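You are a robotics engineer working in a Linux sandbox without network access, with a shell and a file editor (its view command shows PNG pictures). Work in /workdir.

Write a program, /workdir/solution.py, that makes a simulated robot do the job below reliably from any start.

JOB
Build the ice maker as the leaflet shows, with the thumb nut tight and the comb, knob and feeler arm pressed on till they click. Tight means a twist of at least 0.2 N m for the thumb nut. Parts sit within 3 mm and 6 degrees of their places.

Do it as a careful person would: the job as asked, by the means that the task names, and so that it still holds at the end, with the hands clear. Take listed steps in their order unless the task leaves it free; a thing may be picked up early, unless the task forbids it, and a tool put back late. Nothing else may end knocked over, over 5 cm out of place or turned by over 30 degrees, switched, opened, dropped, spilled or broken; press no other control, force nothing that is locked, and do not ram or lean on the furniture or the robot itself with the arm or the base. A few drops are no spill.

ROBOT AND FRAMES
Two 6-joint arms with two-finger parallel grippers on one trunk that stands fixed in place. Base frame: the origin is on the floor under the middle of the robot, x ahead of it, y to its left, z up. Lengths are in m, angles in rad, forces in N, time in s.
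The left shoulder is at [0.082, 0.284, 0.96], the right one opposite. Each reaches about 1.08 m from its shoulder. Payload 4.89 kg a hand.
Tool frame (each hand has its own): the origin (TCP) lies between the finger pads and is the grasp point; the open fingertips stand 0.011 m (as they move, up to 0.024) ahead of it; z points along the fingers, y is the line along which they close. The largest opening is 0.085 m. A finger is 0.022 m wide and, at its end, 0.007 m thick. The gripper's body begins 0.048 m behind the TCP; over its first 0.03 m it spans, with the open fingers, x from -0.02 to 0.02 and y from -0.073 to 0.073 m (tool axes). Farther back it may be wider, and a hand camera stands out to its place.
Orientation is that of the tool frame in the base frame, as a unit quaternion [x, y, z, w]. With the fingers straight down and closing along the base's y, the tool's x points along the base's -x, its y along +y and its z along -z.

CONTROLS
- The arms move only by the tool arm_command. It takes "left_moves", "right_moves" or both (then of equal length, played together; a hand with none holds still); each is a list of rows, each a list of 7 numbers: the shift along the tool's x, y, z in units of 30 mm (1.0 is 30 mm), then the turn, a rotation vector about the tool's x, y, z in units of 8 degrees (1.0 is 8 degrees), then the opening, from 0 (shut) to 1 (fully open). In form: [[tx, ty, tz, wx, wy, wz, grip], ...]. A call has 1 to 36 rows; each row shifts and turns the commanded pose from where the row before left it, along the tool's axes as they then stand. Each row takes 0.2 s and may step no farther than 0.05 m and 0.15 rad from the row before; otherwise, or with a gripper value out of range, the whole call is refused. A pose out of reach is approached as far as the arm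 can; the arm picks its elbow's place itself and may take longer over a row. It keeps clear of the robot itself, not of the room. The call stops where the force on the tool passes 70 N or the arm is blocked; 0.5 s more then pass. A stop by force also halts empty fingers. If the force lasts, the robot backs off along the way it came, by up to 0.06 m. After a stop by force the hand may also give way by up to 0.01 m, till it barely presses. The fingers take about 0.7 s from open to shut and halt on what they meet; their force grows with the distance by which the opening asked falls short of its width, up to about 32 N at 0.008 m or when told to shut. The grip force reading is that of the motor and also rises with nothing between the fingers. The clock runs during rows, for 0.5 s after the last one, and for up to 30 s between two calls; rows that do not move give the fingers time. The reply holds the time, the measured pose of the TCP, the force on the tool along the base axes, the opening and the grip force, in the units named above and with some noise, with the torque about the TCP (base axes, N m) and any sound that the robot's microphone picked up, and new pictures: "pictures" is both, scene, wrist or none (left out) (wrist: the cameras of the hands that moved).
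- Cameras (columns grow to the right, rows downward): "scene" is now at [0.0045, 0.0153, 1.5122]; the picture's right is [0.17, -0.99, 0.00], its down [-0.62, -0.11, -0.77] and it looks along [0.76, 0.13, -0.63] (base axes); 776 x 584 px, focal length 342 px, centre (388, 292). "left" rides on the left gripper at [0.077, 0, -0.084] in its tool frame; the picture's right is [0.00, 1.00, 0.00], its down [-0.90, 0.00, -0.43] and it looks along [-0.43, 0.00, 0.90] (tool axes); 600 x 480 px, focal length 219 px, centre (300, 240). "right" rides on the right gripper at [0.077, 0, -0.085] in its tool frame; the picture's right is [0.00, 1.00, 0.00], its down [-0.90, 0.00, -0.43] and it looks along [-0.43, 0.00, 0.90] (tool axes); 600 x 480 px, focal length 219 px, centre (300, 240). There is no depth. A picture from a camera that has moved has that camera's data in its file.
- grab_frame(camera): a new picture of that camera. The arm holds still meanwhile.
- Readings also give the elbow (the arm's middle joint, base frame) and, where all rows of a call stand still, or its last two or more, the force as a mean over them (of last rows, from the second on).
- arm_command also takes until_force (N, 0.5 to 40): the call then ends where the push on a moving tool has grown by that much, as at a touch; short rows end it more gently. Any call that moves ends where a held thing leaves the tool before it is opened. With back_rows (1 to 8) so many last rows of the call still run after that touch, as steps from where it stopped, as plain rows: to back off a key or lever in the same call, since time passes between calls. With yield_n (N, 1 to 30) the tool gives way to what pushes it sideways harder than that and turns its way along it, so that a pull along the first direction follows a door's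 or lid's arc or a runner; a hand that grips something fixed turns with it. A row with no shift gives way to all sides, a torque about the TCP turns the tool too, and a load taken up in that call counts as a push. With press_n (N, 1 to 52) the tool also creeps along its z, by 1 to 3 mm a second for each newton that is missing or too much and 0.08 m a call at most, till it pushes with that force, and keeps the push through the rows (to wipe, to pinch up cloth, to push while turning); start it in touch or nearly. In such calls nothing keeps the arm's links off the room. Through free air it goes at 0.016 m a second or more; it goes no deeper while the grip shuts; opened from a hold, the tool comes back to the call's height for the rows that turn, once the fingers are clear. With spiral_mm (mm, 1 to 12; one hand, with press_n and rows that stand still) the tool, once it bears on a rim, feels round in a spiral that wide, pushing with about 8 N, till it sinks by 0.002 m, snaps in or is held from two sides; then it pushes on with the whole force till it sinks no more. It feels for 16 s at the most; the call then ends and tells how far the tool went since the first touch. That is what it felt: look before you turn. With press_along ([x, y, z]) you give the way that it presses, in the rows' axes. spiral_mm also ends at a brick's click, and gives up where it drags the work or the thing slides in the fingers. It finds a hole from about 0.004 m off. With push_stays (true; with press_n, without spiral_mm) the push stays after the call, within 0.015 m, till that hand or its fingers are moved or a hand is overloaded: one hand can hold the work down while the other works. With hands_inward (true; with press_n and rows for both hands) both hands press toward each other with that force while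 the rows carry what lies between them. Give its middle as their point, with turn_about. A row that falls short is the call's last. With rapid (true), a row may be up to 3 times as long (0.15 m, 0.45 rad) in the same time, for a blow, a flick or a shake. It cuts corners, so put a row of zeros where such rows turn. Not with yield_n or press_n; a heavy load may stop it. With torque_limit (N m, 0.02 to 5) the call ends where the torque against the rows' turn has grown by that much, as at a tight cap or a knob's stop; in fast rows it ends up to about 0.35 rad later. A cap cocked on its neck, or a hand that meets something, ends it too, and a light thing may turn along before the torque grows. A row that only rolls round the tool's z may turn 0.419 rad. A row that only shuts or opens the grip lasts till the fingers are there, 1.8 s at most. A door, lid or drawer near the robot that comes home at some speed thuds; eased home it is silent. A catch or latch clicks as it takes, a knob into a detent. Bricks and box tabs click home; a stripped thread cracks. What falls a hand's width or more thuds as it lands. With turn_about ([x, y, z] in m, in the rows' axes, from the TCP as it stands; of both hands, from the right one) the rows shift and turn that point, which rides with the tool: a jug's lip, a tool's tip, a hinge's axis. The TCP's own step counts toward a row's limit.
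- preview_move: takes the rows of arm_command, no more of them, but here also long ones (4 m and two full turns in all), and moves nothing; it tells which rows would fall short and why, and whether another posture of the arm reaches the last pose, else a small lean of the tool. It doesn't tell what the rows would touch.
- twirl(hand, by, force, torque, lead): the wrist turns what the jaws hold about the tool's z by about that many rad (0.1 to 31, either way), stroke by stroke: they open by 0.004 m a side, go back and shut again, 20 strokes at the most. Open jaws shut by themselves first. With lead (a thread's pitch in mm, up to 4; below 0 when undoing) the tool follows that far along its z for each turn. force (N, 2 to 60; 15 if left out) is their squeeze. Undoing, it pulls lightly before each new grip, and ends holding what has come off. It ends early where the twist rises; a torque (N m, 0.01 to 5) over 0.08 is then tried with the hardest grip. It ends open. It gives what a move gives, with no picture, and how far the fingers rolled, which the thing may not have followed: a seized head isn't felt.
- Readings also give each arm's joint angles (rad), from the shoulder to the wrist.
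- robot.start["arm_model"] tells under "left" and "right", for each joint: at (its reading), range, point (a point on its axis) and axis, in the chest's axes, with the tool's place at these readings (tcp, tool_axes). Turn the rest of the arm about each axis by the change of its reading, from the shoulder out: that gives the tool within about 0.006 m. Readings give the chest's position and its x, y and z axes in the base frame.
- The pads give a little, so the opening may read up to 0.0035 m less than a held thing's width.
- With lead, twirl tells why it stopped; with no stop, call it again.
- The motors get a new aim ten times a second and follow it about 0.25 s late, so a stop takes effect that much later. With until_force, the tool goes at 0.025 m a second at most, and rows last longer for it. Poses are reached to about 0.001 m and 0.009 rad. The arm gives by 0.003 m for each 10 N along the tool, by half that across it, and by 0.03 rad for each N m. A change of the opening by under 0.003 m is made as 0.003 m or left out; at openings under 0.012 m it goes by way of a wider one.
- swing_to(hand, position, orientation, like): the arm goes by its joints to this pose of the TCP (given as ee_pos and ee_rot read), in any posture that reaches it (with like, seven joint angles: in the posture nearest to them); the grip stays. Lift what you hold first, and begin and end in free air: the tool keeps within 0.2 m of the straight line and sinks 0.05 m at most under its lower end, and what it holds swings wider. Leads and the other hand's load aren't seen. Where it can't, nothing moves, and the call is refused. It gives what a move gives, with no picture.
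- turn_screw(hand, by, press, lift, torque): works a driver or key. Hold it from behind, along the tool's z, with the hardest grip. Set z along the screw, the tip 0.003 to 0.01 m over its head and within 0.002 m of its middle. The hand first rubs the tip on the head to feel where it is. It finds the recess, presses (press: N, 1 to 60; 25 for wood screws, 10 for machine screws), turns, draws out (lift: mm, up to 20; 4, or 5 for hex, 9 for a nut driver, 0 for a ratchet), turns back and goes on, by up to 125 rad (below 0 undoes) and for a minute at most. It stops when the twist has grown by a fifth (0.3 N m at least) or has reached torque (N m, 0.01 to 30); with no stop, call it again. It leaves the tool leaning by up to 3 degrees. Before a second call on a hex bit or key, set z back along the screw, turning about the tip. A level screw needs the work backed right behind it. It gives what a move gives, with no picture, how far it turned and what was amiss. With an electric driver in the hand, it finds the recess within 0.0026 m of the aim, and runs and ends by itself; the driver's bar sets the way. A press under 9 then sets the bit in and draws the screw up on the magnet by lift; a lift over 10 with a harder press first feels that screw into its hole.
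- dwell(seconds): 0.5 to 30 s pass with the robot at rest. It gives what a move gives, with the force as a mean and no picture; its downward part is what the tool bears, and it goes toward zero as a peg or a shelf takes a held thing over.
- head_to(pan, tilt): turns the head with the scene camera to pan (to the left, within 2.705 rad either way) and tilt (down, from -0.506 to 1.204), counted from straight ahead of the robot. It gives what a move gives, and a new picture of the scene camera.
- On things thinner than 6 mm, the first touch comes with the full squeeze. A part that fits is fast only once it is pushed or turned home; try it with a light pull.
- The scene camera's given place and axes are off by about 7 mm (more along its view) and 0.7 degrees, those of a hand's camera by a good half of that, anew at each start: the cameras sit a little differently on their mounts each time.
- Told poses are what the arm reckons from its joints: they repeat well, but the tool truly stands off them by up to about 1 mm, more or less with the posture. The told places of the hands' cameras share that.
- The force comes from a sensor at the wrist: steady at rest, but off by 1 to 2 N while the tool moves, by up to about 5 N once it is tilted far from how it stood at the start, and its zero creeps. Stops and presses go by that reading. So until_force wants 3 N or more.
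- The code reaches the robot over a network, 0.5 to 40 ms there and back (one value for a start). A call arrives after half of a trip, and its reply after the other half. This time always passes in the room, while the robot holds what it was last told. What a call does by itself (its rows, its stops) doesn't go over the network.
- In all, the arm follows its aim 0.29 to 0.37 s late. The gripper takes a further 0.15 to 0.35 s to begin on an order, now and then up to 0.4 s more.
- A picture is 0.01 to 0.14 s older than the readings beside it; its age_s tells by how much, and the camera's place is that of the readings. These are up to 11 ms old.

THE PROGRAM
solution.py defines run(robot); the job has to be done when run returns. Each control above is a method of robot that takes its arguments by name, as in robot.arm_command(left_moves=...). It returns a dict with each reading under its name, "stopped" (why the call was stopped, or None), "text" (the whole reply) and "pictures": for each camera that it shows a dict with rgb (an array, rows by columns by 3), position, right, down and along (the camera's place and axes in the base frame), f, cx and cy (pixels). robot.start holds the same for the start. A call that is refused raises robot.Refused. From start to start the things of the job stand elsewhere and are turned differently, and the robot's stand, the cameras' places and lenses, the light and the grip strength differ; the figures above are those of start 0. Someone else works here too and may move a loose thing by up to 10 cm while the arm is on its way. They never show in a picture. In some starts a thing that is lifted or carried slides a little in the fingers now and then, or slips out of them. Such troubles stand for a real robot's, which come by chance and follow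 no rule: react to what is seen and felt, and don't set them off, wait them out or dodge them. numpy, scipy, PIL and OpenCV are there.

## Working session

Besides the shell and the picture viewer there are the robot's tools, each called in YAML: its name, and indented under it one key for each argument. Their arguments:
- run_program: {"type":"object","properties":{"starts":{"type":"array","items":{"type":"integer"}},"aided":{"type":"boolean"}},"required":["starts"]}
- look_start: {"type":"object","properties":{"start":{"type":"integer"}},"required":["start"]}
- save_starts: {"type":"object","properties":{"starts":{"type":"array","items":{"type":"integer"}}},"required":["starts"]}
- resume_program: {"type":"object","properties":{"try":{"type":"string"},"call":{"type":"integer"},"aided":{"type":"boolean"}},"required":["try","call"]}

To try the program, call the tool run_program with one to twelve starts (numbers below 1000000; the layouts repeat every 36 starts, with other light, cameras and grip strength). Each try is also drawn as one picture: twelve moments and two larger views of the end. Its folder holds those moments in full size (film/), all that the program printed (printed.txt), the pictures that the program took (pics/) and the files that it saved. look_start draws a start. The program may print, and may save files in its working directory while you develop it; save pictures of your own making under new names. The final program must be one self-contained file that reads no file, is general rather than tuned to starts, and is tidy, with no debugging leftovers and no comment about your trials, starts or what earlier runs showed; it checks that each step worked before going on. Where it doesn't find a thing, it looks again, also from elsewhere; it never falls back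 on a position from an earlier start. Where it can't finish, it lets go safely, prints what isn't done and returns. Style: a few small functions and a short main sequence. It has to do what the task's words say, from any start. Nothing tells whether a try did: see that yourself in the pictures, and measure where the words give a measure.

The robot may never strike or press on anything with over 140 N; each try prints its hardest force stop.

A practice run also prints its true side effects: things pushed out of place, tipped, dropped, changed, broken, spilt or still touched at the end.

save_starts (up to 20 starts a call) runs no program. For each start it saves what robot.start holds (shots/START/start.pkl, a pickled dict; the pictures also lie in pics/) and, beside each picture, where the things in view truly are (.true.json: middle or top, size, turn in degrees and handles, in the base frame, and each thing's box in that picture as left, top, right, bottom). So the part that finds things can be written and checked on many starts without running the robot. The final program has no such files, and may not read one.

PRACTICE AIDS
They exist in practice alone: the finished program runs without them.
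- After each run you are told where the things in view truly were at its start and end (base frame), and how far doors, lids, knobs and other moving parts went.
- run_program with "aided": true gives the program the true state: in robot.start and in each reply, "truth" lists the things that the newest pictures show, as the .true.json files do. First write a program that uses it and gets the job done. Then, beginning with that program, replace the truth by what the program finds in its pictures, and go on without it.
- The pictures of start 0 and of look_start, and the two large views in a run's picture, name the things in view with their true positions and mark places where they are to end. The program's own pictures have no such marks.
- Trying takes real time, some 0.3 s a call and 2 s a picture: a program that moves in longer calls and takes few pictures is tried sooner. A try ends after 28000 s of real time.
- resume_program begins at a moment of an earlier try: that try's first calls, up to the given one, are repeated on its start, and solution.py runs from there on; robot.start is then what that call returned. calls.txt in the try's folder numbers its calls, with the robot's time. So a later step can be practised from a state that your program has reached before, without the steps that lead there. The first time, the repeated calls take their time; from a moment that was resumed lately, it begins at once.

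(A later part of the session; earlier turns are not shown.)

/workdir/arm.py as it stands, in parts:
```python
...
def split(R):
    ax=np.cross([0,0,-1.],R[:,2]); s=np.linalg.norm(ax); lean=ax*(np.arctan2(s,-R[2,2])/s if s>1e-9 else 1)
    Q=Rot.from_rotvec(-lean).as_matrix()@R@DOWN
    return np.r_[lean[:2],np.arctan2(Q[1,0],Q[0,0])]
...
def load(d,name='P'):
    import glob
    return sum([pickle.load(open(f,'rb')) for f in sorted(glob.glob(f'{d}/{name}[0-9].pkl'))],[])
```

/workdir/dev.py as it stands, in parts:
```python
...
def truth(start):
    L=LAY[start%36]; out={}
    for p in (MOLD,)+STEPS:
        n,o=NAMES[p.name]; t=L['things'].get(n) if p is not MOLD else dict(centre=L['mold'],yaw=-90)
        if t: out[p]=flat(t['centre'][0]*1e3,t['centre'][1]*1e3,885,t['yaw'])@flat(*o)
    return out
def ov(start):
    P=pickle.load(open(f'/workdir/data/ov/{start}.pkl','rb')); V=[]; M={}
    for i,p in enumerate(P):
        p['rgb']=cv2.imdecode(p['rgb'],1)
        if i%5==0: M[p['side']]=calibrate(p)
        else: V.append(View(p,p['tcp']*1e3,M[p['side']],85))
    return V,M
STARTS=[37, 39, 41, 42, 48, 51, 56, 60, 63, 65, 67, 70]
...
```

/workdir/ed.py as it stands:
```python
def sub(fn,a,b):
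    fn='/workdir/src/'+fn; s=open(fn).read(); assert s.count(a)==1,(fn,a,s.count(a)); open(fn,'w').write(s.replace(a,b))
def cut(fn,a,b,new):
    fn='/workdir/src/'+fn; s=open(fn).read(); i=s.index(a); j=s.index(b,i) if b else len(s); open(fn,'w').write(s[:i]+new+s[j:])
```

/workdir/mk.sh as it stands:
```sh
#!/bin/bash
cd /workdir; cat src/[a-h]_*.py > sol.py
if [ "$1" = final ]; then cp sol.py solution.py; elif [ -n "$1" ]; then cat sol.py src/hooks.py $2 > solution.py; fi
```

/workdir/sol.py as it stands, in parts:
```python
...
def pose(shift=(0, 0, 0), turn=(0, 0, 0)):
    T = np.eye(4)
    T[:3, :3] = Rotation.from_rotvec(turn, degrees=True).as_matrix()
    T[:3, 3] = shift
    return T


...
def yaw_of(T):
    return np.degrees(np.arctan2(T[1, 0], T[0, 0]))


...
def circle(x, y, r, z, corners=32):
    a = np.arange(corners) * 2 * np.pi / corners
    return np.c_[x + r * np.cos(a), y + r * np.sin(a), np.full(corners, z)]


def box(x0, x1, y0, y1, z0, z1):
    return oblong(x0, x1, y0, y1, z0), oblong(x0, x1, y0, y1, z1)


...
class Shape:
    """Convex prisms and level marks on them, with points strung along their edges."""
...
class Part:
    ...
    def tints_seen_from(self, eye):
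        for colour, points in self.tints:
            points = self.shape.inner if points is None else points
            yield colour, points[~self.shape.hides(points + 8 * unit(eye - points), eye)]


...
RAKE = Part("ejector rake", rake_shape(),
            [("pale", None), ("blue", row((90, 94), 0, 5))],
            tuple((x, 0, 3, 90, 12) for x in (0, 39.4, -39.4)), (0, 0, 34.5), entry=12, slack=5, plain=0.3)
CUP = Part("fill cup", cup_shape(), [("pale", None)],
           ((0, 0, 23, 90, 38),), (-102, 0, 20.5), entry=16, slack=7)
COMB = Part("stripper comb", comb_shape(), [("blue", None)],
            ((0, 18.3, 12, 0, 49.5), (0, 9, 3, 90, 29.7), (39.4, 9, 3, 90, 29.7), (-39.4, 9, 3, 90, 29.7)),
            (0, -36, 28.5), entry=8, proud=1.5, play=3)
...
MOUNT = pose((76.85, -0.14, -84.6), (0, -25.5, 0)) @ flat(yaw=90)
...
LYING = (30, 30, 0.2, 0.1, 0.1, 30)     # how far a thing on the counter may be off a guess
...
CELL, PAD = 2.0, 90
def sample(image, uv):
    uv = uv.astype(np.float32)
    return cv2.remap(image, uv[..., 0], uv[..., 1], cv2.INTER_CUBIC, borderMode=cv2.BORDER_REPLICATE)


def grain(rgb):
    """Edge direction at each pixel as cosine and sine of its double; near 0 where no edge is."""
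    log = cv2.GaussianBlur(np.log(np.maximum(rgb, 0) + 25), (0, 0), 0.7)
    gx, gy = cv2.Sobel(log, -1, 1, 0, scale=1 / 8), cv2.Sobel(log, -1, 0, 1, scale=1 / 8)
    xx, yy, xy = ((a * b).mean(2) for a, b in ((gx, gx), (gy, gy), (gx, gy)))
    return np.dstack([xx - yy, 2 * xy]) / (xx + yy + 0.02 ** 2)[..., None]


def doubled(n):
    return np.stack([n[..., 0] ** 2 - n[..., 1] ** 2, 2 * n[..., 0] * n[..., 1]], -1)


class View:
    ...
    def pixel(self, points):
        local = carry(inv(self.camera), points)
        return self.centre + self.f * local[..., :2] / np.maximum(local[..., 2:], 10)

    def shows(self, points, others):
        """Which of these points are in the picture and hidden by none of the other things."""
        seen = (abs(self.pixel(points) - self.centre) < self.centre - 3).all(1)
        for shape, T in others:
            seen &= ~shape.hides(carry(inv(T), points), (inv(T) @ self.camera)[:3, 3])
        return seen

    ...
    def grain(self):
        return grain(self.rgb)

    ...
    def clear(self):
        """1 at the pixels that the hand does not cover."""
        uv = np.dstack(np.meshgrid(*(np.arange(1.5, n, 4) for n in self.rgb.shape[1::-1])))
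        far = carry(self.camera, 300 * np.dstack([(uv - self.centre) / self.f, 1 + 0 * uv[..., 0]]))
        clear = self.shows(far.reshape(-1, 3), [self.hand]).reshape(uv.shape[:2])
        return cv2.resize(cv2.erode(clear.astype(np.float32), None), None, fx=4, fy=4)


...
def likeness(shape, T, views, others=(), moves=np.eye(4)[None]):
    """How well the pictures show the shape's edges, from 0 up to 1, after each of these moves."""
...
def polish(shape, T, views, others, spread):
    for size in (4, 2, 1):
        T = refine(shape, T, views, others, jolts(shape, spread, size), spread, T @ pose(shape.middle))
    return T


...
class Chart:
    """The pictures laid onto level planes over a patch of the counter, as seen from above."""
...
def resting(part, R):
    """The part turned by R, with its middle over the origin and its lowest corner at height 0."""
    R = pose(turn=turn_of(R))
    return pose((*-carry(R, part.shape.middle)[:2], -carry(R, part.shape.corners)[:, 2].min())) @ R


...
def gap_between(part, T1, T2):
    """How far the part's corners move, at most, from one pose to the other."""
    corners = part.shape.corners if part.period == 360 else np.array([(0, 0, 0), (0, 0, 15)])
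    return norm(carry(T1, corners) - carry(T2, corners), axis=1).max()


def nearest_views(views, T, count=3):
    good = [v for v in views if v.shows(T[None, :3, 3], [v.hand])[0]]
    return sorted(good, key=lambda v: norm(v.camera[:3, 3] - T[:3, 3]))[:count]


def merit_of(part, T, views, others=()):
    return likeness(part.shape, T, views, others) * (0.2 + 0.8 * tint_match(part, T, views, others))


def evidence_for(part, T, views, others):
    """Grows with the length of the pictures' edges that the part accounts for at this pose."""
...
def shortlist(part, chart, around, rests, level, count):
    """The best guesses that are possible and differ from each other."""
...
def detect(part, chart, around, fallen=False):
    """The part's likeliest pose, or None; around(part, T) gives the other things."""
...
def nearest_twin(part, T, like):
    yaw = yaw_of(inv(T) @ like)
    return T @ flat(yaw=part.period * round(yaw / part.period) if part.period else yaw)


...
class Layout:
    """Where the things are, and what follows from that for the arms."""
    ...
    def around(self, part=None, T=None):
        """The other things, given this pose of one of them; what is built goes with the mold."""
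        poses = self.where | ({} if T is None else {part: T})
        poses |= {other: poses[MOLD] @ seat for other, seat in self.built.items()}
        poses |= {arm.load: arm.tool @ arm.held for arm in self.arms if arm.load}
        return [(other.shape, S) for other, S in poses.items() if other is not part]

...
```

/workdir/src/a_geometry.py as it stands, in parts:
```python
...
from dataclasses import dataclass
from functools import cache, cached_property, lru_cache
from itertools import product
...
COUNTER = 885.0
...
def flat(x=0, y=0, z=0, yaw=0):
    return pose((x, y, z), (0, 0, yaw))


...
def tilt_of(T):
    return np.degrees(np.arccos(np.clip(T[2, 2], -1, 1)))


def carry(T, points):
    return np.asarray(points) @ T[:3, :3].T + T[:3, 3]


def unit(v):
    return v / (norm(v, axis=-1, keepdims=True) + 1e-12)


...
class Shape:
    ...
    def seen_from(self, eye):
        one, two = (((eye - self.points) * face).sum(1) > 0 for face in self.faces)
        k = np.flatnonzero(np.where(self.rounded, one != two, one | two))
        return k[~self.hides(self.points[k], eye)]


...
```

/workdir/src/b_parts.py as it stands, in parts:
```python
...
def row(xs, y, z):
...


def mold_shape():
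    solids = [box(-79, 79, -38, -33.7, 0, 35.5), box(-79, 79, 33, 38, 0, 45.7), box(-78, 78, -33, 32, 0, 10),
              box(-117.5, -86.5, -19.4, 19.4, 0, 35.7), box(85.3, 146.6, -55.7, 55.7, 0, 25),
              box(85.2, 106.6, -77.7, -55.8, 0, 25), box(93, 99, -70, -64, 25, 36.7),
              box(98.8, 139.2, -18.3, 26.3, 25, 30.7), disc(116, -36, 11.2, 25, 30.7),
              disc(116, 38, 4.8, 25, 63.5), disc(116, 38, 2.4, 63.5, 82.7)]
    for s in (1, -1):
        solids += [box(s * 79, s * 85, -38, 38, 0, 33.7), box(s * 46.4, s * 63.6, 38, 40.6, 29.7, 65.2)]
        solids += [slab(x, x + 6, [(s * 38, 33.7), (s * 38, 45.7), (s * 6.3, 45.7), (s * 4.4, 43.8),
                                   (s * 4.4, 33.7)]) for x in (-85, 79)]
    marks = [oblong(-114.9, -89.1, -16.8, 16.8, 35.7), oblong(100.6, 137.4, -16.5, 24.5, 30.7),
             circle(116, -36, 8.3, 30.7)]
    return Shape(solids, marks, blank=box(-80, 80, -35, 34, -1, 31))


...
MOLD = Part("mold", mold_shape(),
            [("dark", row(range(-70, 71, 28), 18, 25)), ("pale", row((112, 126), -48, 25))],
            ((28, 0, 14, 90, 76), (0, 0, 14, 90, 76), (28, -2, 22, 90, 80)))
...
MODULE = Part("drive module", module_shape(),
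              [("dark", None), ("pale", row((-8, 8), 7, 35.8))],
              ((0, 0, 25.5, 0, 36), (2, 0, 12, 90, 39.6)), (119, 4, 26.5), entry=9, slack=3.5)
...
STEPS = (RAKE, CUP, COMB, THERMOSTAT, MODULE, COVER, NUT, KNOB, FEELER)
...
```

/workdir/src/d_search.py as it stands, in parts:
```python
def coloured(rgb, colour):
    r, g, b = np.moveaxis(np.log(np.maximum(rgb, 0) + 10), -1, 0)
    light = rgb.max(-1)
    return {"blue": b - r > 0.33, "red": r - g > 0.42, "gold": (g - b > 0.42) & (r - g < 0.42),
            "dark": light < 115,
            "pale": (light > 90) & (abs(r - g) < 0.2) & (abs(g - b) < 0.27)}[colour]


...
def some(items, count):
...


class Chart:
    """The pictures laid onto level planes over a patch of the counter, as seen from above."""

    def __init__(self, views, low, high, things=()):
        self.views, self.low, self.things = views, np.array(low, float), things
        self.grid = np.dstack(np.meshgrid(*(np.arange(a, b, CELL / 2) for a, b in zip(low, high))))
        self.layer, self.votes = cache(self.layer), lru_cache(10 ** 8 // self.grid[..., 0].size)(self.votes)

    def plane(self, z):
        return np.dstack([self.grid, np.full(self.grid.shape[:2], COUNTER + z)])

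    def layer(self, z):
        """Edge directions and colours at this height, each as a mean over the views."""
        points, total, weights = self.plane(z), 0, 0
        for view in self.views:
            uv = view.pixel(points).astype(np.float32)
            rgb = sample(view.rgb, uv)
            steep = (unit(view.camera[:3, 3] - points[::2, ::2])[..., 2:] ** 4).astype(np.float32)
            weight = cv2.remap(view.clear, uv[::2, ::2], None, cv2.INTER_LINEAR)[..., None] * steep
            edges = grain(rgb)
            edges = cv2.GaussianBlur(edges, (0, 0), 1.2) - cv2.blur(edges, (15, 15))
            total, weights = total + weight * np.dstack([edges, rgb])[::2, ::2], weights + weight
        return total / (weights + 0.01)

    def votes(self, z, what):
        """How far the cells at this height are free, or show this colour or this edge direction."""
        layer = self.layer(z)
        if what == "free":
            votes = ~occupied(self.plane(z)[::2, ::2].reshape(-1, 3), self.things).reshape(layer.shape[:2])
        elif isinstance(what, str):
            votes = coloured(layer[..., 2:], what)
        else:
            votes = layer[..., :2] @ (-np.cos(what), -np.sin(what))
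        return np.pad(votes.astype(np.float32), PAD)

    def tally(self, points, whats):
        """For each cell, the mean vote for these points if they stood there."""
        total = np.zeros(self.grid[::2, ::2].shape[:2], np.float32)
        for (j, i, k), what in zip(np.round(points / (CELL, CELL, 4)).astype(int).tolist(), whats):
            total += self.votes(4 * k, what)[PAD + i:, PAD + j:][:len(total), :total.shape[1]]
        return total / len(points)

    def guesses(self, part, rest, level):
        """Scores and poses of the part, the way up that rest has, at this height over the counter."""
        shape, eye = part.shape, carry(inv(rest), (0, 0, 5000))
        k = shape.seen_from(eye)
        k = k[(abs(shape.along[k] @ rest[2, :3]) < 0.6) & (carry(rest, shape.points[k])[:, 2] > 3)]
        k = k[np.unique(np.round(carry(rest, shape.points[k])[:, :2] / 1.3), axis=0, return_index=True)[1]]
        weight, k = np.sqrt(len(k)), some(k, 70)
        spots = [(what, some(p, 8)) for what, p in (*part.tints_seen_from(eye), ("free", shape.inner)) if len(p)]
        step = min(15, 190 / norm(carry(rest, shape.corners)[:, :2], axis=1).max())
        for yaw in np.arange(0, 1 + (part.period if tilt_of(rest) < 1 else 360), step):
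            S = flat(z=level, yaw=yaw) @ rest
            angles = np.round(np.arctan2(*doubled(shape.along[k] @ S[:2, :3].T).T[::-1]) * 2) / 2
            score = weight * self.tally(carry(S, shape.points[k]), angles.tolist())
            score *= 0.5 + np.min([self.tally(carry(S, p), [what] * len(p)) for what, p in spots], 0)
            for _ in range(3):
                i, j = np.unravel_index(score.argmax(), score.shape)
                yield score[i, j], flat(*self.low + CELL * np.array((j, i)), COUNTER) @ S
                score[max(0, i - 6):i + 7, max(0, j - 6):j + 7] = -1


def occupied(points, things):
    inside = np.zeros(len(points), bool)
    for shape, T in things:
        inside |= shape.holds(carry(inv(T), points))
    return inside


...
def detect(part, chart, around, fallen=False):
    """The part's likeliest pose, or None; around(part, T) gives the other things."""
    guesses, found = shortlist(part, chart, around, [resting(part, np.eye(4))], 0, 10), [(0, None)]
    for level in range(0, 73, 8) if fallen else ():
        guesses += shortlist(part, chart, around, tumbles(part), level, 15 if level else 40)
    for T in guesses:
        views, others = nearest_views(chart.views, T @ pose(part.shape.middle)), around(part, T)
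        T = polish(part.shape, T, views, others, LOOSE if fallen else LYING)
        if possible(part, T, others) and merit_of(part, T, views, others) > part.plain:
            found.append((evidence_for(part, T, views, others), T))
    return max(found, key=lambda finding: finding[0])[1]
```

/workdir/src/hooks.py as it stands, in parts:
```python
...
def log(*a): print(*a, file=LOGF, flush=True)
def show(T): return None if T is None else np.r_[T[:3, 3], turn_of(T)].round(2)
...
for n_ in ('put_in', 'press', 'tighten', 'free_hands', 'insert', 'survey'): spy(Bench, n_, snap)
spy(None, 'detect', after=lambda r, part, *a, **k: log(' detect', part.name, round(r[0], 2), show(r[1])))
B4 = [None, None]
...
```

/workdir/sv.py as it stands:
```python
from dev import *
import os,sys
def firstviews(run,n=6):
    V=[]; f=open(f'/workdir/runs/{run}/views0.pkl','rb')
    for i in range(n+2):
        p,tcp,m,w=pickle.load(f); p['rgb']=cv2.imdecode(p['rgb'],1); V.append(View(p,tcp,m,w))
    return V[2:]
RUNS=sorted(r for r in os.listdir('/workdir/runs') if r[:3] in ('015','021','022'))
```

View /workdir/v/a.png

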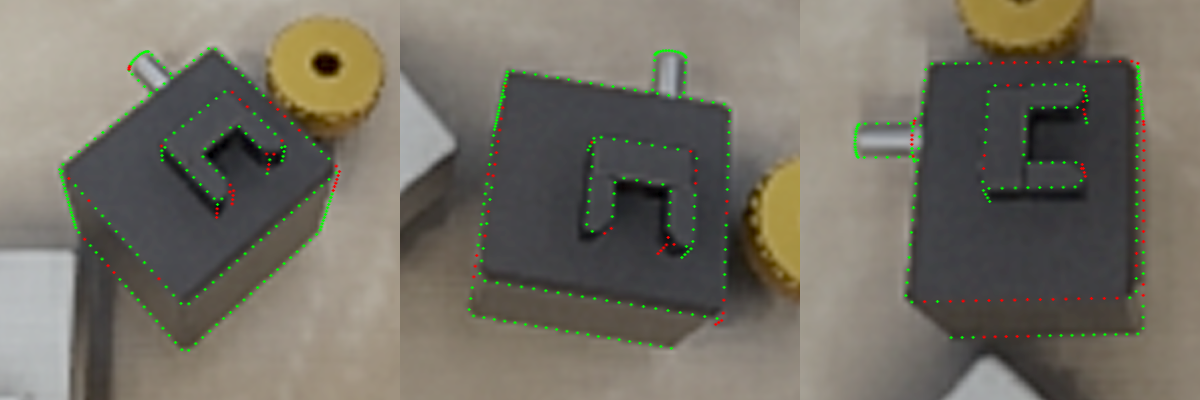

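```bash
cd /workdir; cat > e.py <<'E'
from ed import *
sub('b_parts.py','row((-8, 8), 7, 35.8)','row((-8, 8), 7, 35)')
sub('b_parts.py','box(-78, 78, -33, 32, 0, 10)','box(-78, 78, -33, 32, 0, 16)')
sub('hooks.py',"log(' detect', part.name, round(r[0], 2), show(r[1]))","log(' detect', part.name, show(r))")
E
python e.py; ./mk.sh; cat > sv2.py <<'E'
from sv import *
items=[(r,int(r.split('start')[1])) for r in RUNS]+[(None,s) for s in STARTS]
for run,st in items[int(sys.argv[1])::2]:
    V=firstviews(run) if run else ov(st)[0]; tr=truth(st); L=Layout([]); t0=time.time(); out=[]
    ch=Chart(V,(520,-660),(1060,700))
    for part in sorted((MOLD,*STEPS),key=lambda p:-len(p.shape.points)):
        T=detect(part,ch,L.around)
        if T is None: out.append(part.name+' NONE'); continue
        L.where[part]=T
        if part in tr:
            g=gap_between(part,T,nearest_twin(part,tr[part],T)); m=merit_of(part,T,nearest_views(V,T@pose(part.shape.middle)),L.around(part))
            if g>4.5 or m<part.plain+.12: out.append('%s gap %.0f merit %.2f'%(part.name,g,m))
    print(st,'%.0fs'%(time.time()-t0),*out,end=' | ',flush=True)
E
export OMP_NUM_THREADS=1 OPENBLAS_NUM_THREADS=1; (python sv2.py 0 > h1a.txt 2>&1 & python sv2.py 1 > h1b.txt 2>&1; wait); cat h1a.txt h1b.txt
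```

```text
Shell command timed out.
Tool interaction exceeded 880.0 seconds.
```

```bash

```

```text
(no output)
```

```bash
cd /workdir; pkill -f sv2.py; free -m | head -2; cat h1a.txt h1b.txt
```

```text
               total        used        free      shared  buff/cache   available
Mem:            3984         283        3785          13          78        3701
1 50s | 11 43s fill cup gap 1 merit 0.54 | 13 42s | 6 46s | 8 45s | 14 47s | 16 46s drive module gap 1 merit 0.54 | 18 45s | 10 46s | 12 42s | 3 44s | 7 44s | 9 45s thermostat gap 2 merit 0.47 | 15 49s | 17 40s | 19 45s | 
```

```bash
cd /workdir; cat > e.py <<'E'
from ed import *
sub('a_geometry.py','cached_property, lru_cache','cached_property')
cut('d_search.py','class Chart','def occupied','''class Chart:
    """The pictures laid onto level planes over a patch of the counter, as seen from above."""

    def __init__(self, views, low, high, things=()):
        self.views, self.low, self.things, self.layers = views, np.array(low, float), things, {}
        self.grid = np.dstack(np.meshgrid(*(np.arange(a, b, CELL / 2) for a, b in zip(low, high))))

    def layer(self, z):
        """Edge directions and colours at this height as a mean over the views, and where it is free."""
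        if z not in self.layers:
            points = np.dstack([self.grid, np.full(self.grid.shape[:2], COUNTER + z)])
            cells, total, weights = points[::2, ::2], 0, 0.01
            for view in self.views:
                uv = view.pixel(points).astype(np.float32)
                rgb = sample(view.rgb, uv)
                steep = (unit(view.camera[:3, 3] - cells)[..., 2:] ** 4).astype(np.float32)
                weight = cv2.remap(view.clear, uv[::2, ::2], None, cv2.INTER_LINEAR)[..., None] * steep
                edges = grain(rgb)
                edges = cv2.GaussianBlur(edges, (0, 0), 1.2) - cv2.blur(edges, (15, 15))
                total, weights = total + weight * np.dstack([edges, rgb])[::2, ::2], weights + weight
            free = ~occupied(cells.reshape(-1, 3), self.things).reshape(cells.shape[:2])
            self.layers[z] = *np.dsplit(total / weights, [2]), free
        return self.layers[z]

    def votes(self, z, what):
        """How far the cells at this height are free, or show this colour or this edge direction."""
        edges, rgb, free = self.layer(z)
        if isinstance(what, str):
            return np.pad(np.float32(free if what == "free" else coloured(rgb, what)), PAD)
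        return np.pad(edges @ -np.float32([np.cos(what), np.sin(what)]), PAD)

    def guesses(self, part, rest, level):
        """Scores and poses of the part, the way up that rest has, at this height over the counter."""
        def tally(points, whats):
            total = np.zeros(self.grid[::2, ::2].shape[:2], np.float32)
            for (j, i, k), what in zip(np.round(points / (CELL, CELL, 4)).astype(int).tolist(), whats):
                total += votes(4 * k, what)[PAD + i:, PAD + j:][:len(total), :total.shape[1]]
            return total / len(points)

        shape, eye, votes = part.shape, carry(inv(rest), (0, 0, 5000)), cache(self.votes)
        k = shape.seen_from(eye)
        k = k[(abs(shape.along[k] @ rest[2, :3]) < 0.6) & (carry(rest, shape.points[k])[:, 2] > 3)]
        k = k[np.unique(np.round(carry(rest, shape.points[k])[:, :2] / 1.3), axis=0, return_index=True)[1]]
        weight, k = np.sqrt(len(k)), some(k, 70)
        spots = [(what, some(p, 8)) for what, p in (*part.tints_seen_from(eye), ("free", shape.inner)) if len(p)]
        step = min(15, 190 / norm(carry(rest, shape.corners)[:, :2], axis=1).max())
        for yaw in np.arange(0, 1 + (part.period if tilt_of(rest) < 1 else 360), step):
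            S = flat(z=level, yaw=yaw) @ rest
            angles = np.round(np.arctan2(*doubled(shape.along[k] @ S[:2, :3].T).T[::-1]) * 2) / 2
            score = weight * tally(carry(S, shape.points[k]), angles.tolist())
            score *= 0.5 + np.min([tally(carry(S, p), [what] * len(p)) for what, p in spots], 0)
            for _ in range(3):
                i, j = np.unravel_index(score.argmax(), score.shape)
                yield score[i, j], flat(*self.low + CELL * np.array((j, i)), COUNTER) @ S
                score[max(0, i - 6):i + 7, max(0, j - 6):j + 7] = -1


''')
E
python e.py; ./mk.sh; sed -i 's/for run,st in items\[int(sys.argv\[1\])::2\]:/for run,st in items[int(sys.argv[1]):int(sys.argv[2])]:/' sv2.py
export OMP_NUM_THREADS=1 OPENBLAS_NUM_THREADS=1; (timeout 540 python sv2.py 16 28 > h1a.txt 2>&1 & timeout 540 python sv2.py 28 40 > h1b.txt 2>&1; wait); cat h1a.txt h1b.txt
```

```text
20 50s | 21 43s | 22 48s | 23 44s | 24 40s | 25 46s | 26 46s stripper comb NONE fill cup gap 60 merit 0.57 | 27 49s thermostat gap 1 merit 0.44 | 28 39s | 29 47s | 30 41s | 37 58s ejector rake gap 1 merit 0.41 stripper comb gap 1 merit 0.54 thermostat gap 1 merit 0.46 | 39 57s | 41 52s | 42 44s | 48 59s | 51 55s drive module gap 1 merit 0.53 | 56 51s | 60 55s | 63 46s | 65 56s | 
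```

```bash
cd /workdir; cat > t.py <<'E'
from sv import *
V=firstviews('022_start26'); tr=truth(26); L=Layout([]); ch=Chart(V,(520,-660),(1060,700)); print([p.name for p in tr])
for part in (RAKE,COMB,CUP):
    oth=[(p.shape,T) for p,T in tr.items() if p is not part]
    for T in shortlist(part,ch,lambda *a:oth,[resting(part,np.eye(4))],0,10)[:5]:
        vs=nearest_views(V,T@pose(part.shape.middle)); U=polish(part.shape,T,vs,oth,LYING)
        print(part.name,len(vs),carry(U,part.shape.middle)[:2].round(),round(yaw_of(U)),'gap',round(gap_between(part,U,tr[part])),'%.2f %.2f %.0f'%(likeness(part.shape,U,vs,oth),merit_of(part,U,vs,oth),evidence_for(part,U,vs,oth)))
E
timeout 300 python t.py
```

```text
['mold', 'ejector rake', 'fill cup', 'stripper comb', 'thermostat', 'drive module', 'head cover', 'thumb nut', 'size knob', 'feeler arm']
ejector rake 3 [820. 212.] 81 gap 1 0.54 0.54 336
ejector rake 3 [1001. -100.] -87 gap 525 0.25 0.05 0
ejector rake 3 [820. 212.] 81 gap 1 0.54 0.54 336
ejector rake 3 [1000.  -80.] -87 gap 506 0.25 0.05 0
ejector rake 3 [1002. -107.] 93 gap 379 0.26 0.05 0
stripper comb 3 [663. 140.] -101 gap 0 0.79 0.40 204
stripper comb 3 [673. 128.] 79 gap 165 0.50 0.27 98
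stripper comb 3 [663. 140.] -101 gap 0 0.79 0.40 203
stripper comb 3 [659. 121.] -101 gap 20 0.65 0.35 155
stripper comb 3 [677. 148.] 79 gap 165 0.49 0.26 105
fill cup 3 [893. 168.] 130 gap 0 0.63 0.63 180
fill cup 3 [901. 158.] -50 gap 60 0.57 0.57 188
fill cup 1 [618. 229.] 180 gap 298 0.12 0.12 -23
fill cup 3 [1001.  -61.] -112 gap 294 0.15 0.15 -39
fill cup 3 [661. 100.] 85 gap 259 0.15 0.11 -41
```

```bash
cd /workdir; cat > t.py <<'E'
from sv import *
ST={}
for run,st in [(r,int(r.split('start')[1])) for r in RUNS]+[(None,s) for s in STARTS]:
    V=firstviews(run) if run else ov(st)[0]; tr=truth(st)
    for p,T in tr.items():
        if p is MOLD: continue
        for v in nearest_views(V,T@pose(p.shape.middle)):
            P=carry(T,next(p.tints_seen_from((inv(T)@v.camera)[:3,3]))[1]); P=P[v.shows(P,[v.hand,(MOLD.shape,tr[MOLD])])]
            if len(P)<4: continue
            c=np.median(np.log(sample(v.rgb,v.pixel(P)[None])[0]+10),0); m=np.median(np.log(v.rgb[::4,::4][v.clear[::4,::4]>.9]+10),0)
            f=lambda c:(c[2]-c[0],c[0]-c[1],c[1]-c[2],c.max())
            ST.setdefault(p.name,[]).append((*f(c),*f(c-m))); ST.setdefault('median',[]).append((*f(m),*f(m)))
print('b-r r-g g-b max | relative')
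for k,x in ST.items():
    x=np.array(x); print('%-14s'%k,*[np.percentile(x[:,j],[1,50,99]) for j in range(8)])
E
timeout 500 python t.py
```

```text
b-r r-g g-b max | relative
ejector rake   [-0.13  0.02  0.13] [-0.07 -0.02  0.05] [-0.06 -0.    0.08] [4.88 5.23 5.47] [0.11 0.17 0.29] [-0.1  -0.06 -0.04] [-0.17 -0.11 -0.06] [-0.04  0.21  0.37]
median         [-0.31 -0.16 -0.04] [-0.01  0.04  0.12] [0.03 0.11 0.22] [4.86 5.16 5.38] [-0.31 -0.16 -0.04] [-0.01  0.04  0.12] [0.03 0.11 0.22] [4.86 5.16 5.38]
fill cup       [-0.15 -0.    0.11] [-0.07 -0.01  0.06] [-0.06  0.02  0.1 ] [4.85 5.25 5.5 ] [0.07 0.13 0.3 ] [-0.11 -0.06 -0.03] [-0.19 -0.08 -0.04] [-0.07  0.18  0.44]
stripper comb  [nan nan nan] [nan nan nan] [-0.21 -0.14 -0.08] [nan nan nan] [nan nan nan] [nan nan nan] [-0.34 -0.25 -0.19] [nan nan nan]
thermostat     [-1.27 -0.93 -0.62] [0.65 0.84 1.05] [-0.06  0.11  0.25] [4.53 5.04 5.26] [-1.1  -0.79 -0.46] [0.55 0.79 1.01] [-0.18  0.01  0.13] [-0.46 -0.13  0.04]
drive module   [nan nan nan] [nan nan nan] [nan nan nan] [nan nan nan] [nan nan nan] [nan nan nan] [nan nan nan] [nan nan nan]
head cover     [nan nan nan] [nan nan nan] [nan nan nan] [nan nan nan] [nan nan nan] [nan nan nan] [nan nan nan] [nan nan nan]
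thumb nut      [nan nan nan] [nan nan nan] [nan nan nan] [nan nan nan] [nan nan nan] [nan nan nan] [nan nan nan] [nan nan nan]
size knob      [0.55 1.05 1.34] [-0.79 -0.56 -0.22] [-0.57 -0.48 -0.33] [4.73 5.23 5.47] [0.72 1.25 1.52] [-0.85 -0.63 -0.28] [-0.7  -0.6  -0.43] [-0.08  0.25  0.45]
feeler arm     [nan nan nan] [nan nan nan] [nan nan nan] [nan nan nan] [nan nan nan] [nan nan nan] [nan nan nan] [nan nan nan]/workdir/t.py:10: RuntimeWarning: invalid value encountered in log
  c=np.median(np.log(sample(v.rgb,v.pixel(P)[None])[0]+10),0); m=np.median(np.log(v.rgb[::4,::4][v.clear[::4,::4]>.9]+10),0)
```

```bash
cd /workdir; cat > e.py <<'E'
from ed import *
sub('d_search.py','b - r > 0.33','b - r > 0.24')
sub('d_search.py','evidence_for(part, T, views, others), T','evidence_for(part, T, chart.views, others), T')
E
python e.py; ./mk.sh; export OMP_NUM_THREADS=1 OPENBLAS_NUM_THREADS=1; nohup sh -c 'python sv2.py 20 40 > h1a.txt 2>&1; python sv2.py 0 20 >> h1a.txt 2>&1' > /dev/null 2>&1 &
sleep 1; echo started
```

```text
started
```

```bash
cd /workdir; ls runs/022_start25/film | head -20; python - <<'E'
import cv2,json,numpy as np,pickle
from sol import *
s=pickle.load(open('shots/0/start.pkl','rb')); p=s['pictures']['scene']; im=p['rgb'][...,::-1].copy(); R=np.stack([p['right'],p['down'],p['along']],1); out=[]
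for side in ('left','right'):
    T=pose(1000*np.array(s[side+'_ee_pos']),Rotation.from_quat(s[side+'_ee_rot']).as_rotvec(degrees=True))
    pr=lambda X:(lambda l:np.array([p['cx'],p['cy']])+p['f']*l[...,:2]/l[...,2:])((carry(T,X)-1000*np.array(p['position']))@R)
    c=pr(np.array([30,0,-70.])); k=6; o=cv2.warpAffine(im,np.array([[k,0,350-k*c[0]],[0,k,350-k*c[1]]],float),(700,700),flags=cv2.INTER_CUBIC); o=(255*(o/255)**.55).astype(np.uint8)
    for q in pr(Shape([box(38,97,-35,35,-125,-72)],gap=4).points): cv2.circle(o,tuple(((q-c)*k+350).astype(int).tolist()),1,(0,255,0))
    cv2.circle(o,tuple(((pr(MOUNT[:3,3])-c)*k+350).astype(int).tolist()),5,(0,0,255)); out.append(o)
cv2.imwrite('v/a.png',np.hstack(out))
E
```

```text
00_0s.png
01_53s.png
02_77s.png
03_112s.png
04_161s.png
05_239s.png
06_301s.png
07_422s.png
08_586s.png
09_766s.png
10_853s.png
11_949s.png
```

View /workdir/v/a.png

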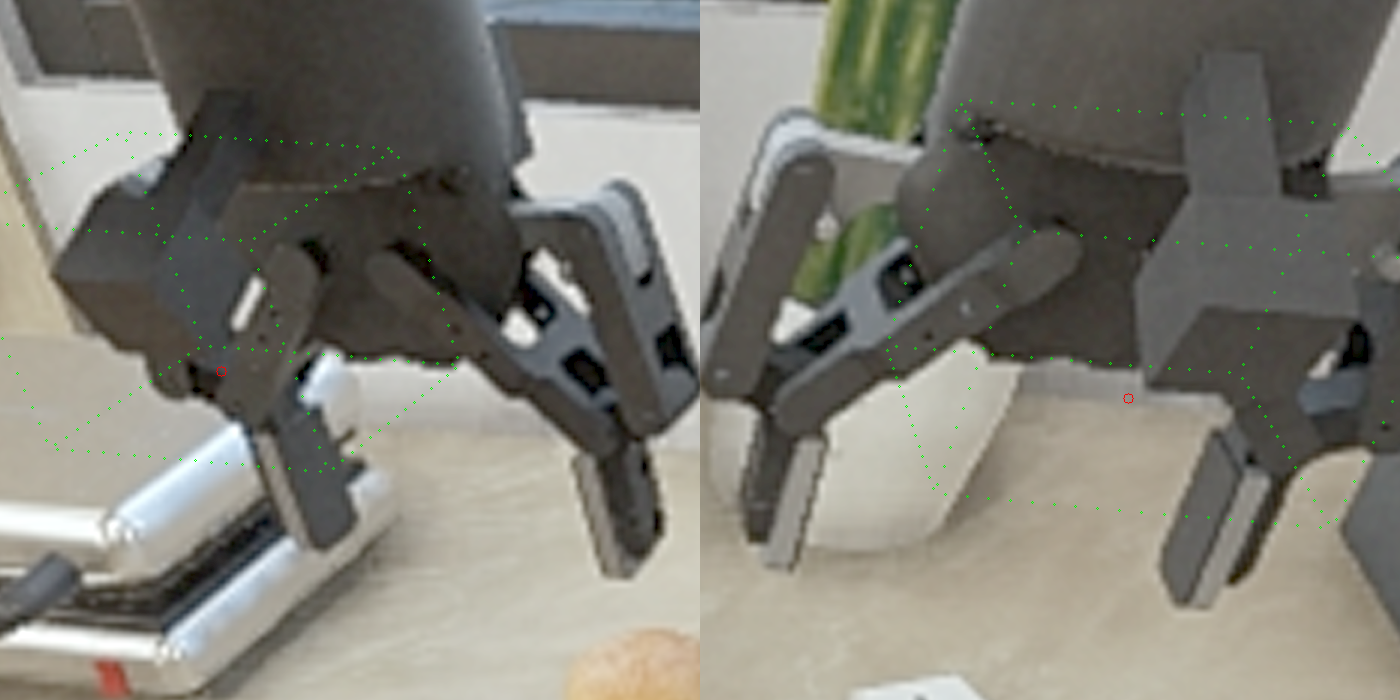

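```bash
cd /workdir; ls; wc -l src/*; cat h1a.txt; ps aux | grep python | head
```

```text
__pycache__
arm.py
ba.py
data
dbg.py
dev.py
dims.pkl
dry.py
e.py
ed.py
empty.py
fitdims.py
fitgrip.py
grip.pkl
h1.py
h1a.txt
h1b.txt
h2.py
h3.py
h4.py
h5.py
h6.py
h7.py
h8.py
layouts.pkl
layouts.txt
lg
lib.py
log.txt
mk.sh
mkx.py
mv.py
pics
rect.py
refit.py
runs
sheet.py
shots
sol.py
solution.py
src
src_old
src_old2
st.py
stands.py
start0
sv.py
sv2.py
t.py
t1.py
t2.py
tri.py
v
vis.py
x1.py
x2.py
  169 src/a_geometry.py
  125 src/b_parts.py
  184 src/c_vision.py
  166 src/d_search.py
  138 src/e_arm.py
  165 src/f_plan.py
  284 src/g_bench.py
   16 src/h_main.py
   54 src/hooks.py
 1301 total
agent     6096  0.0  0.1   5260  4180 ?        S    00:32   0:00 sh -c python sv2.py 20 40 > h1a.txt 2>&1; python sv2.py 0 20 >> h1a.txt 2>&1
agent     6143  0.0  0.0   4148  2512 ?        R    00:35   0:00 grep python
```

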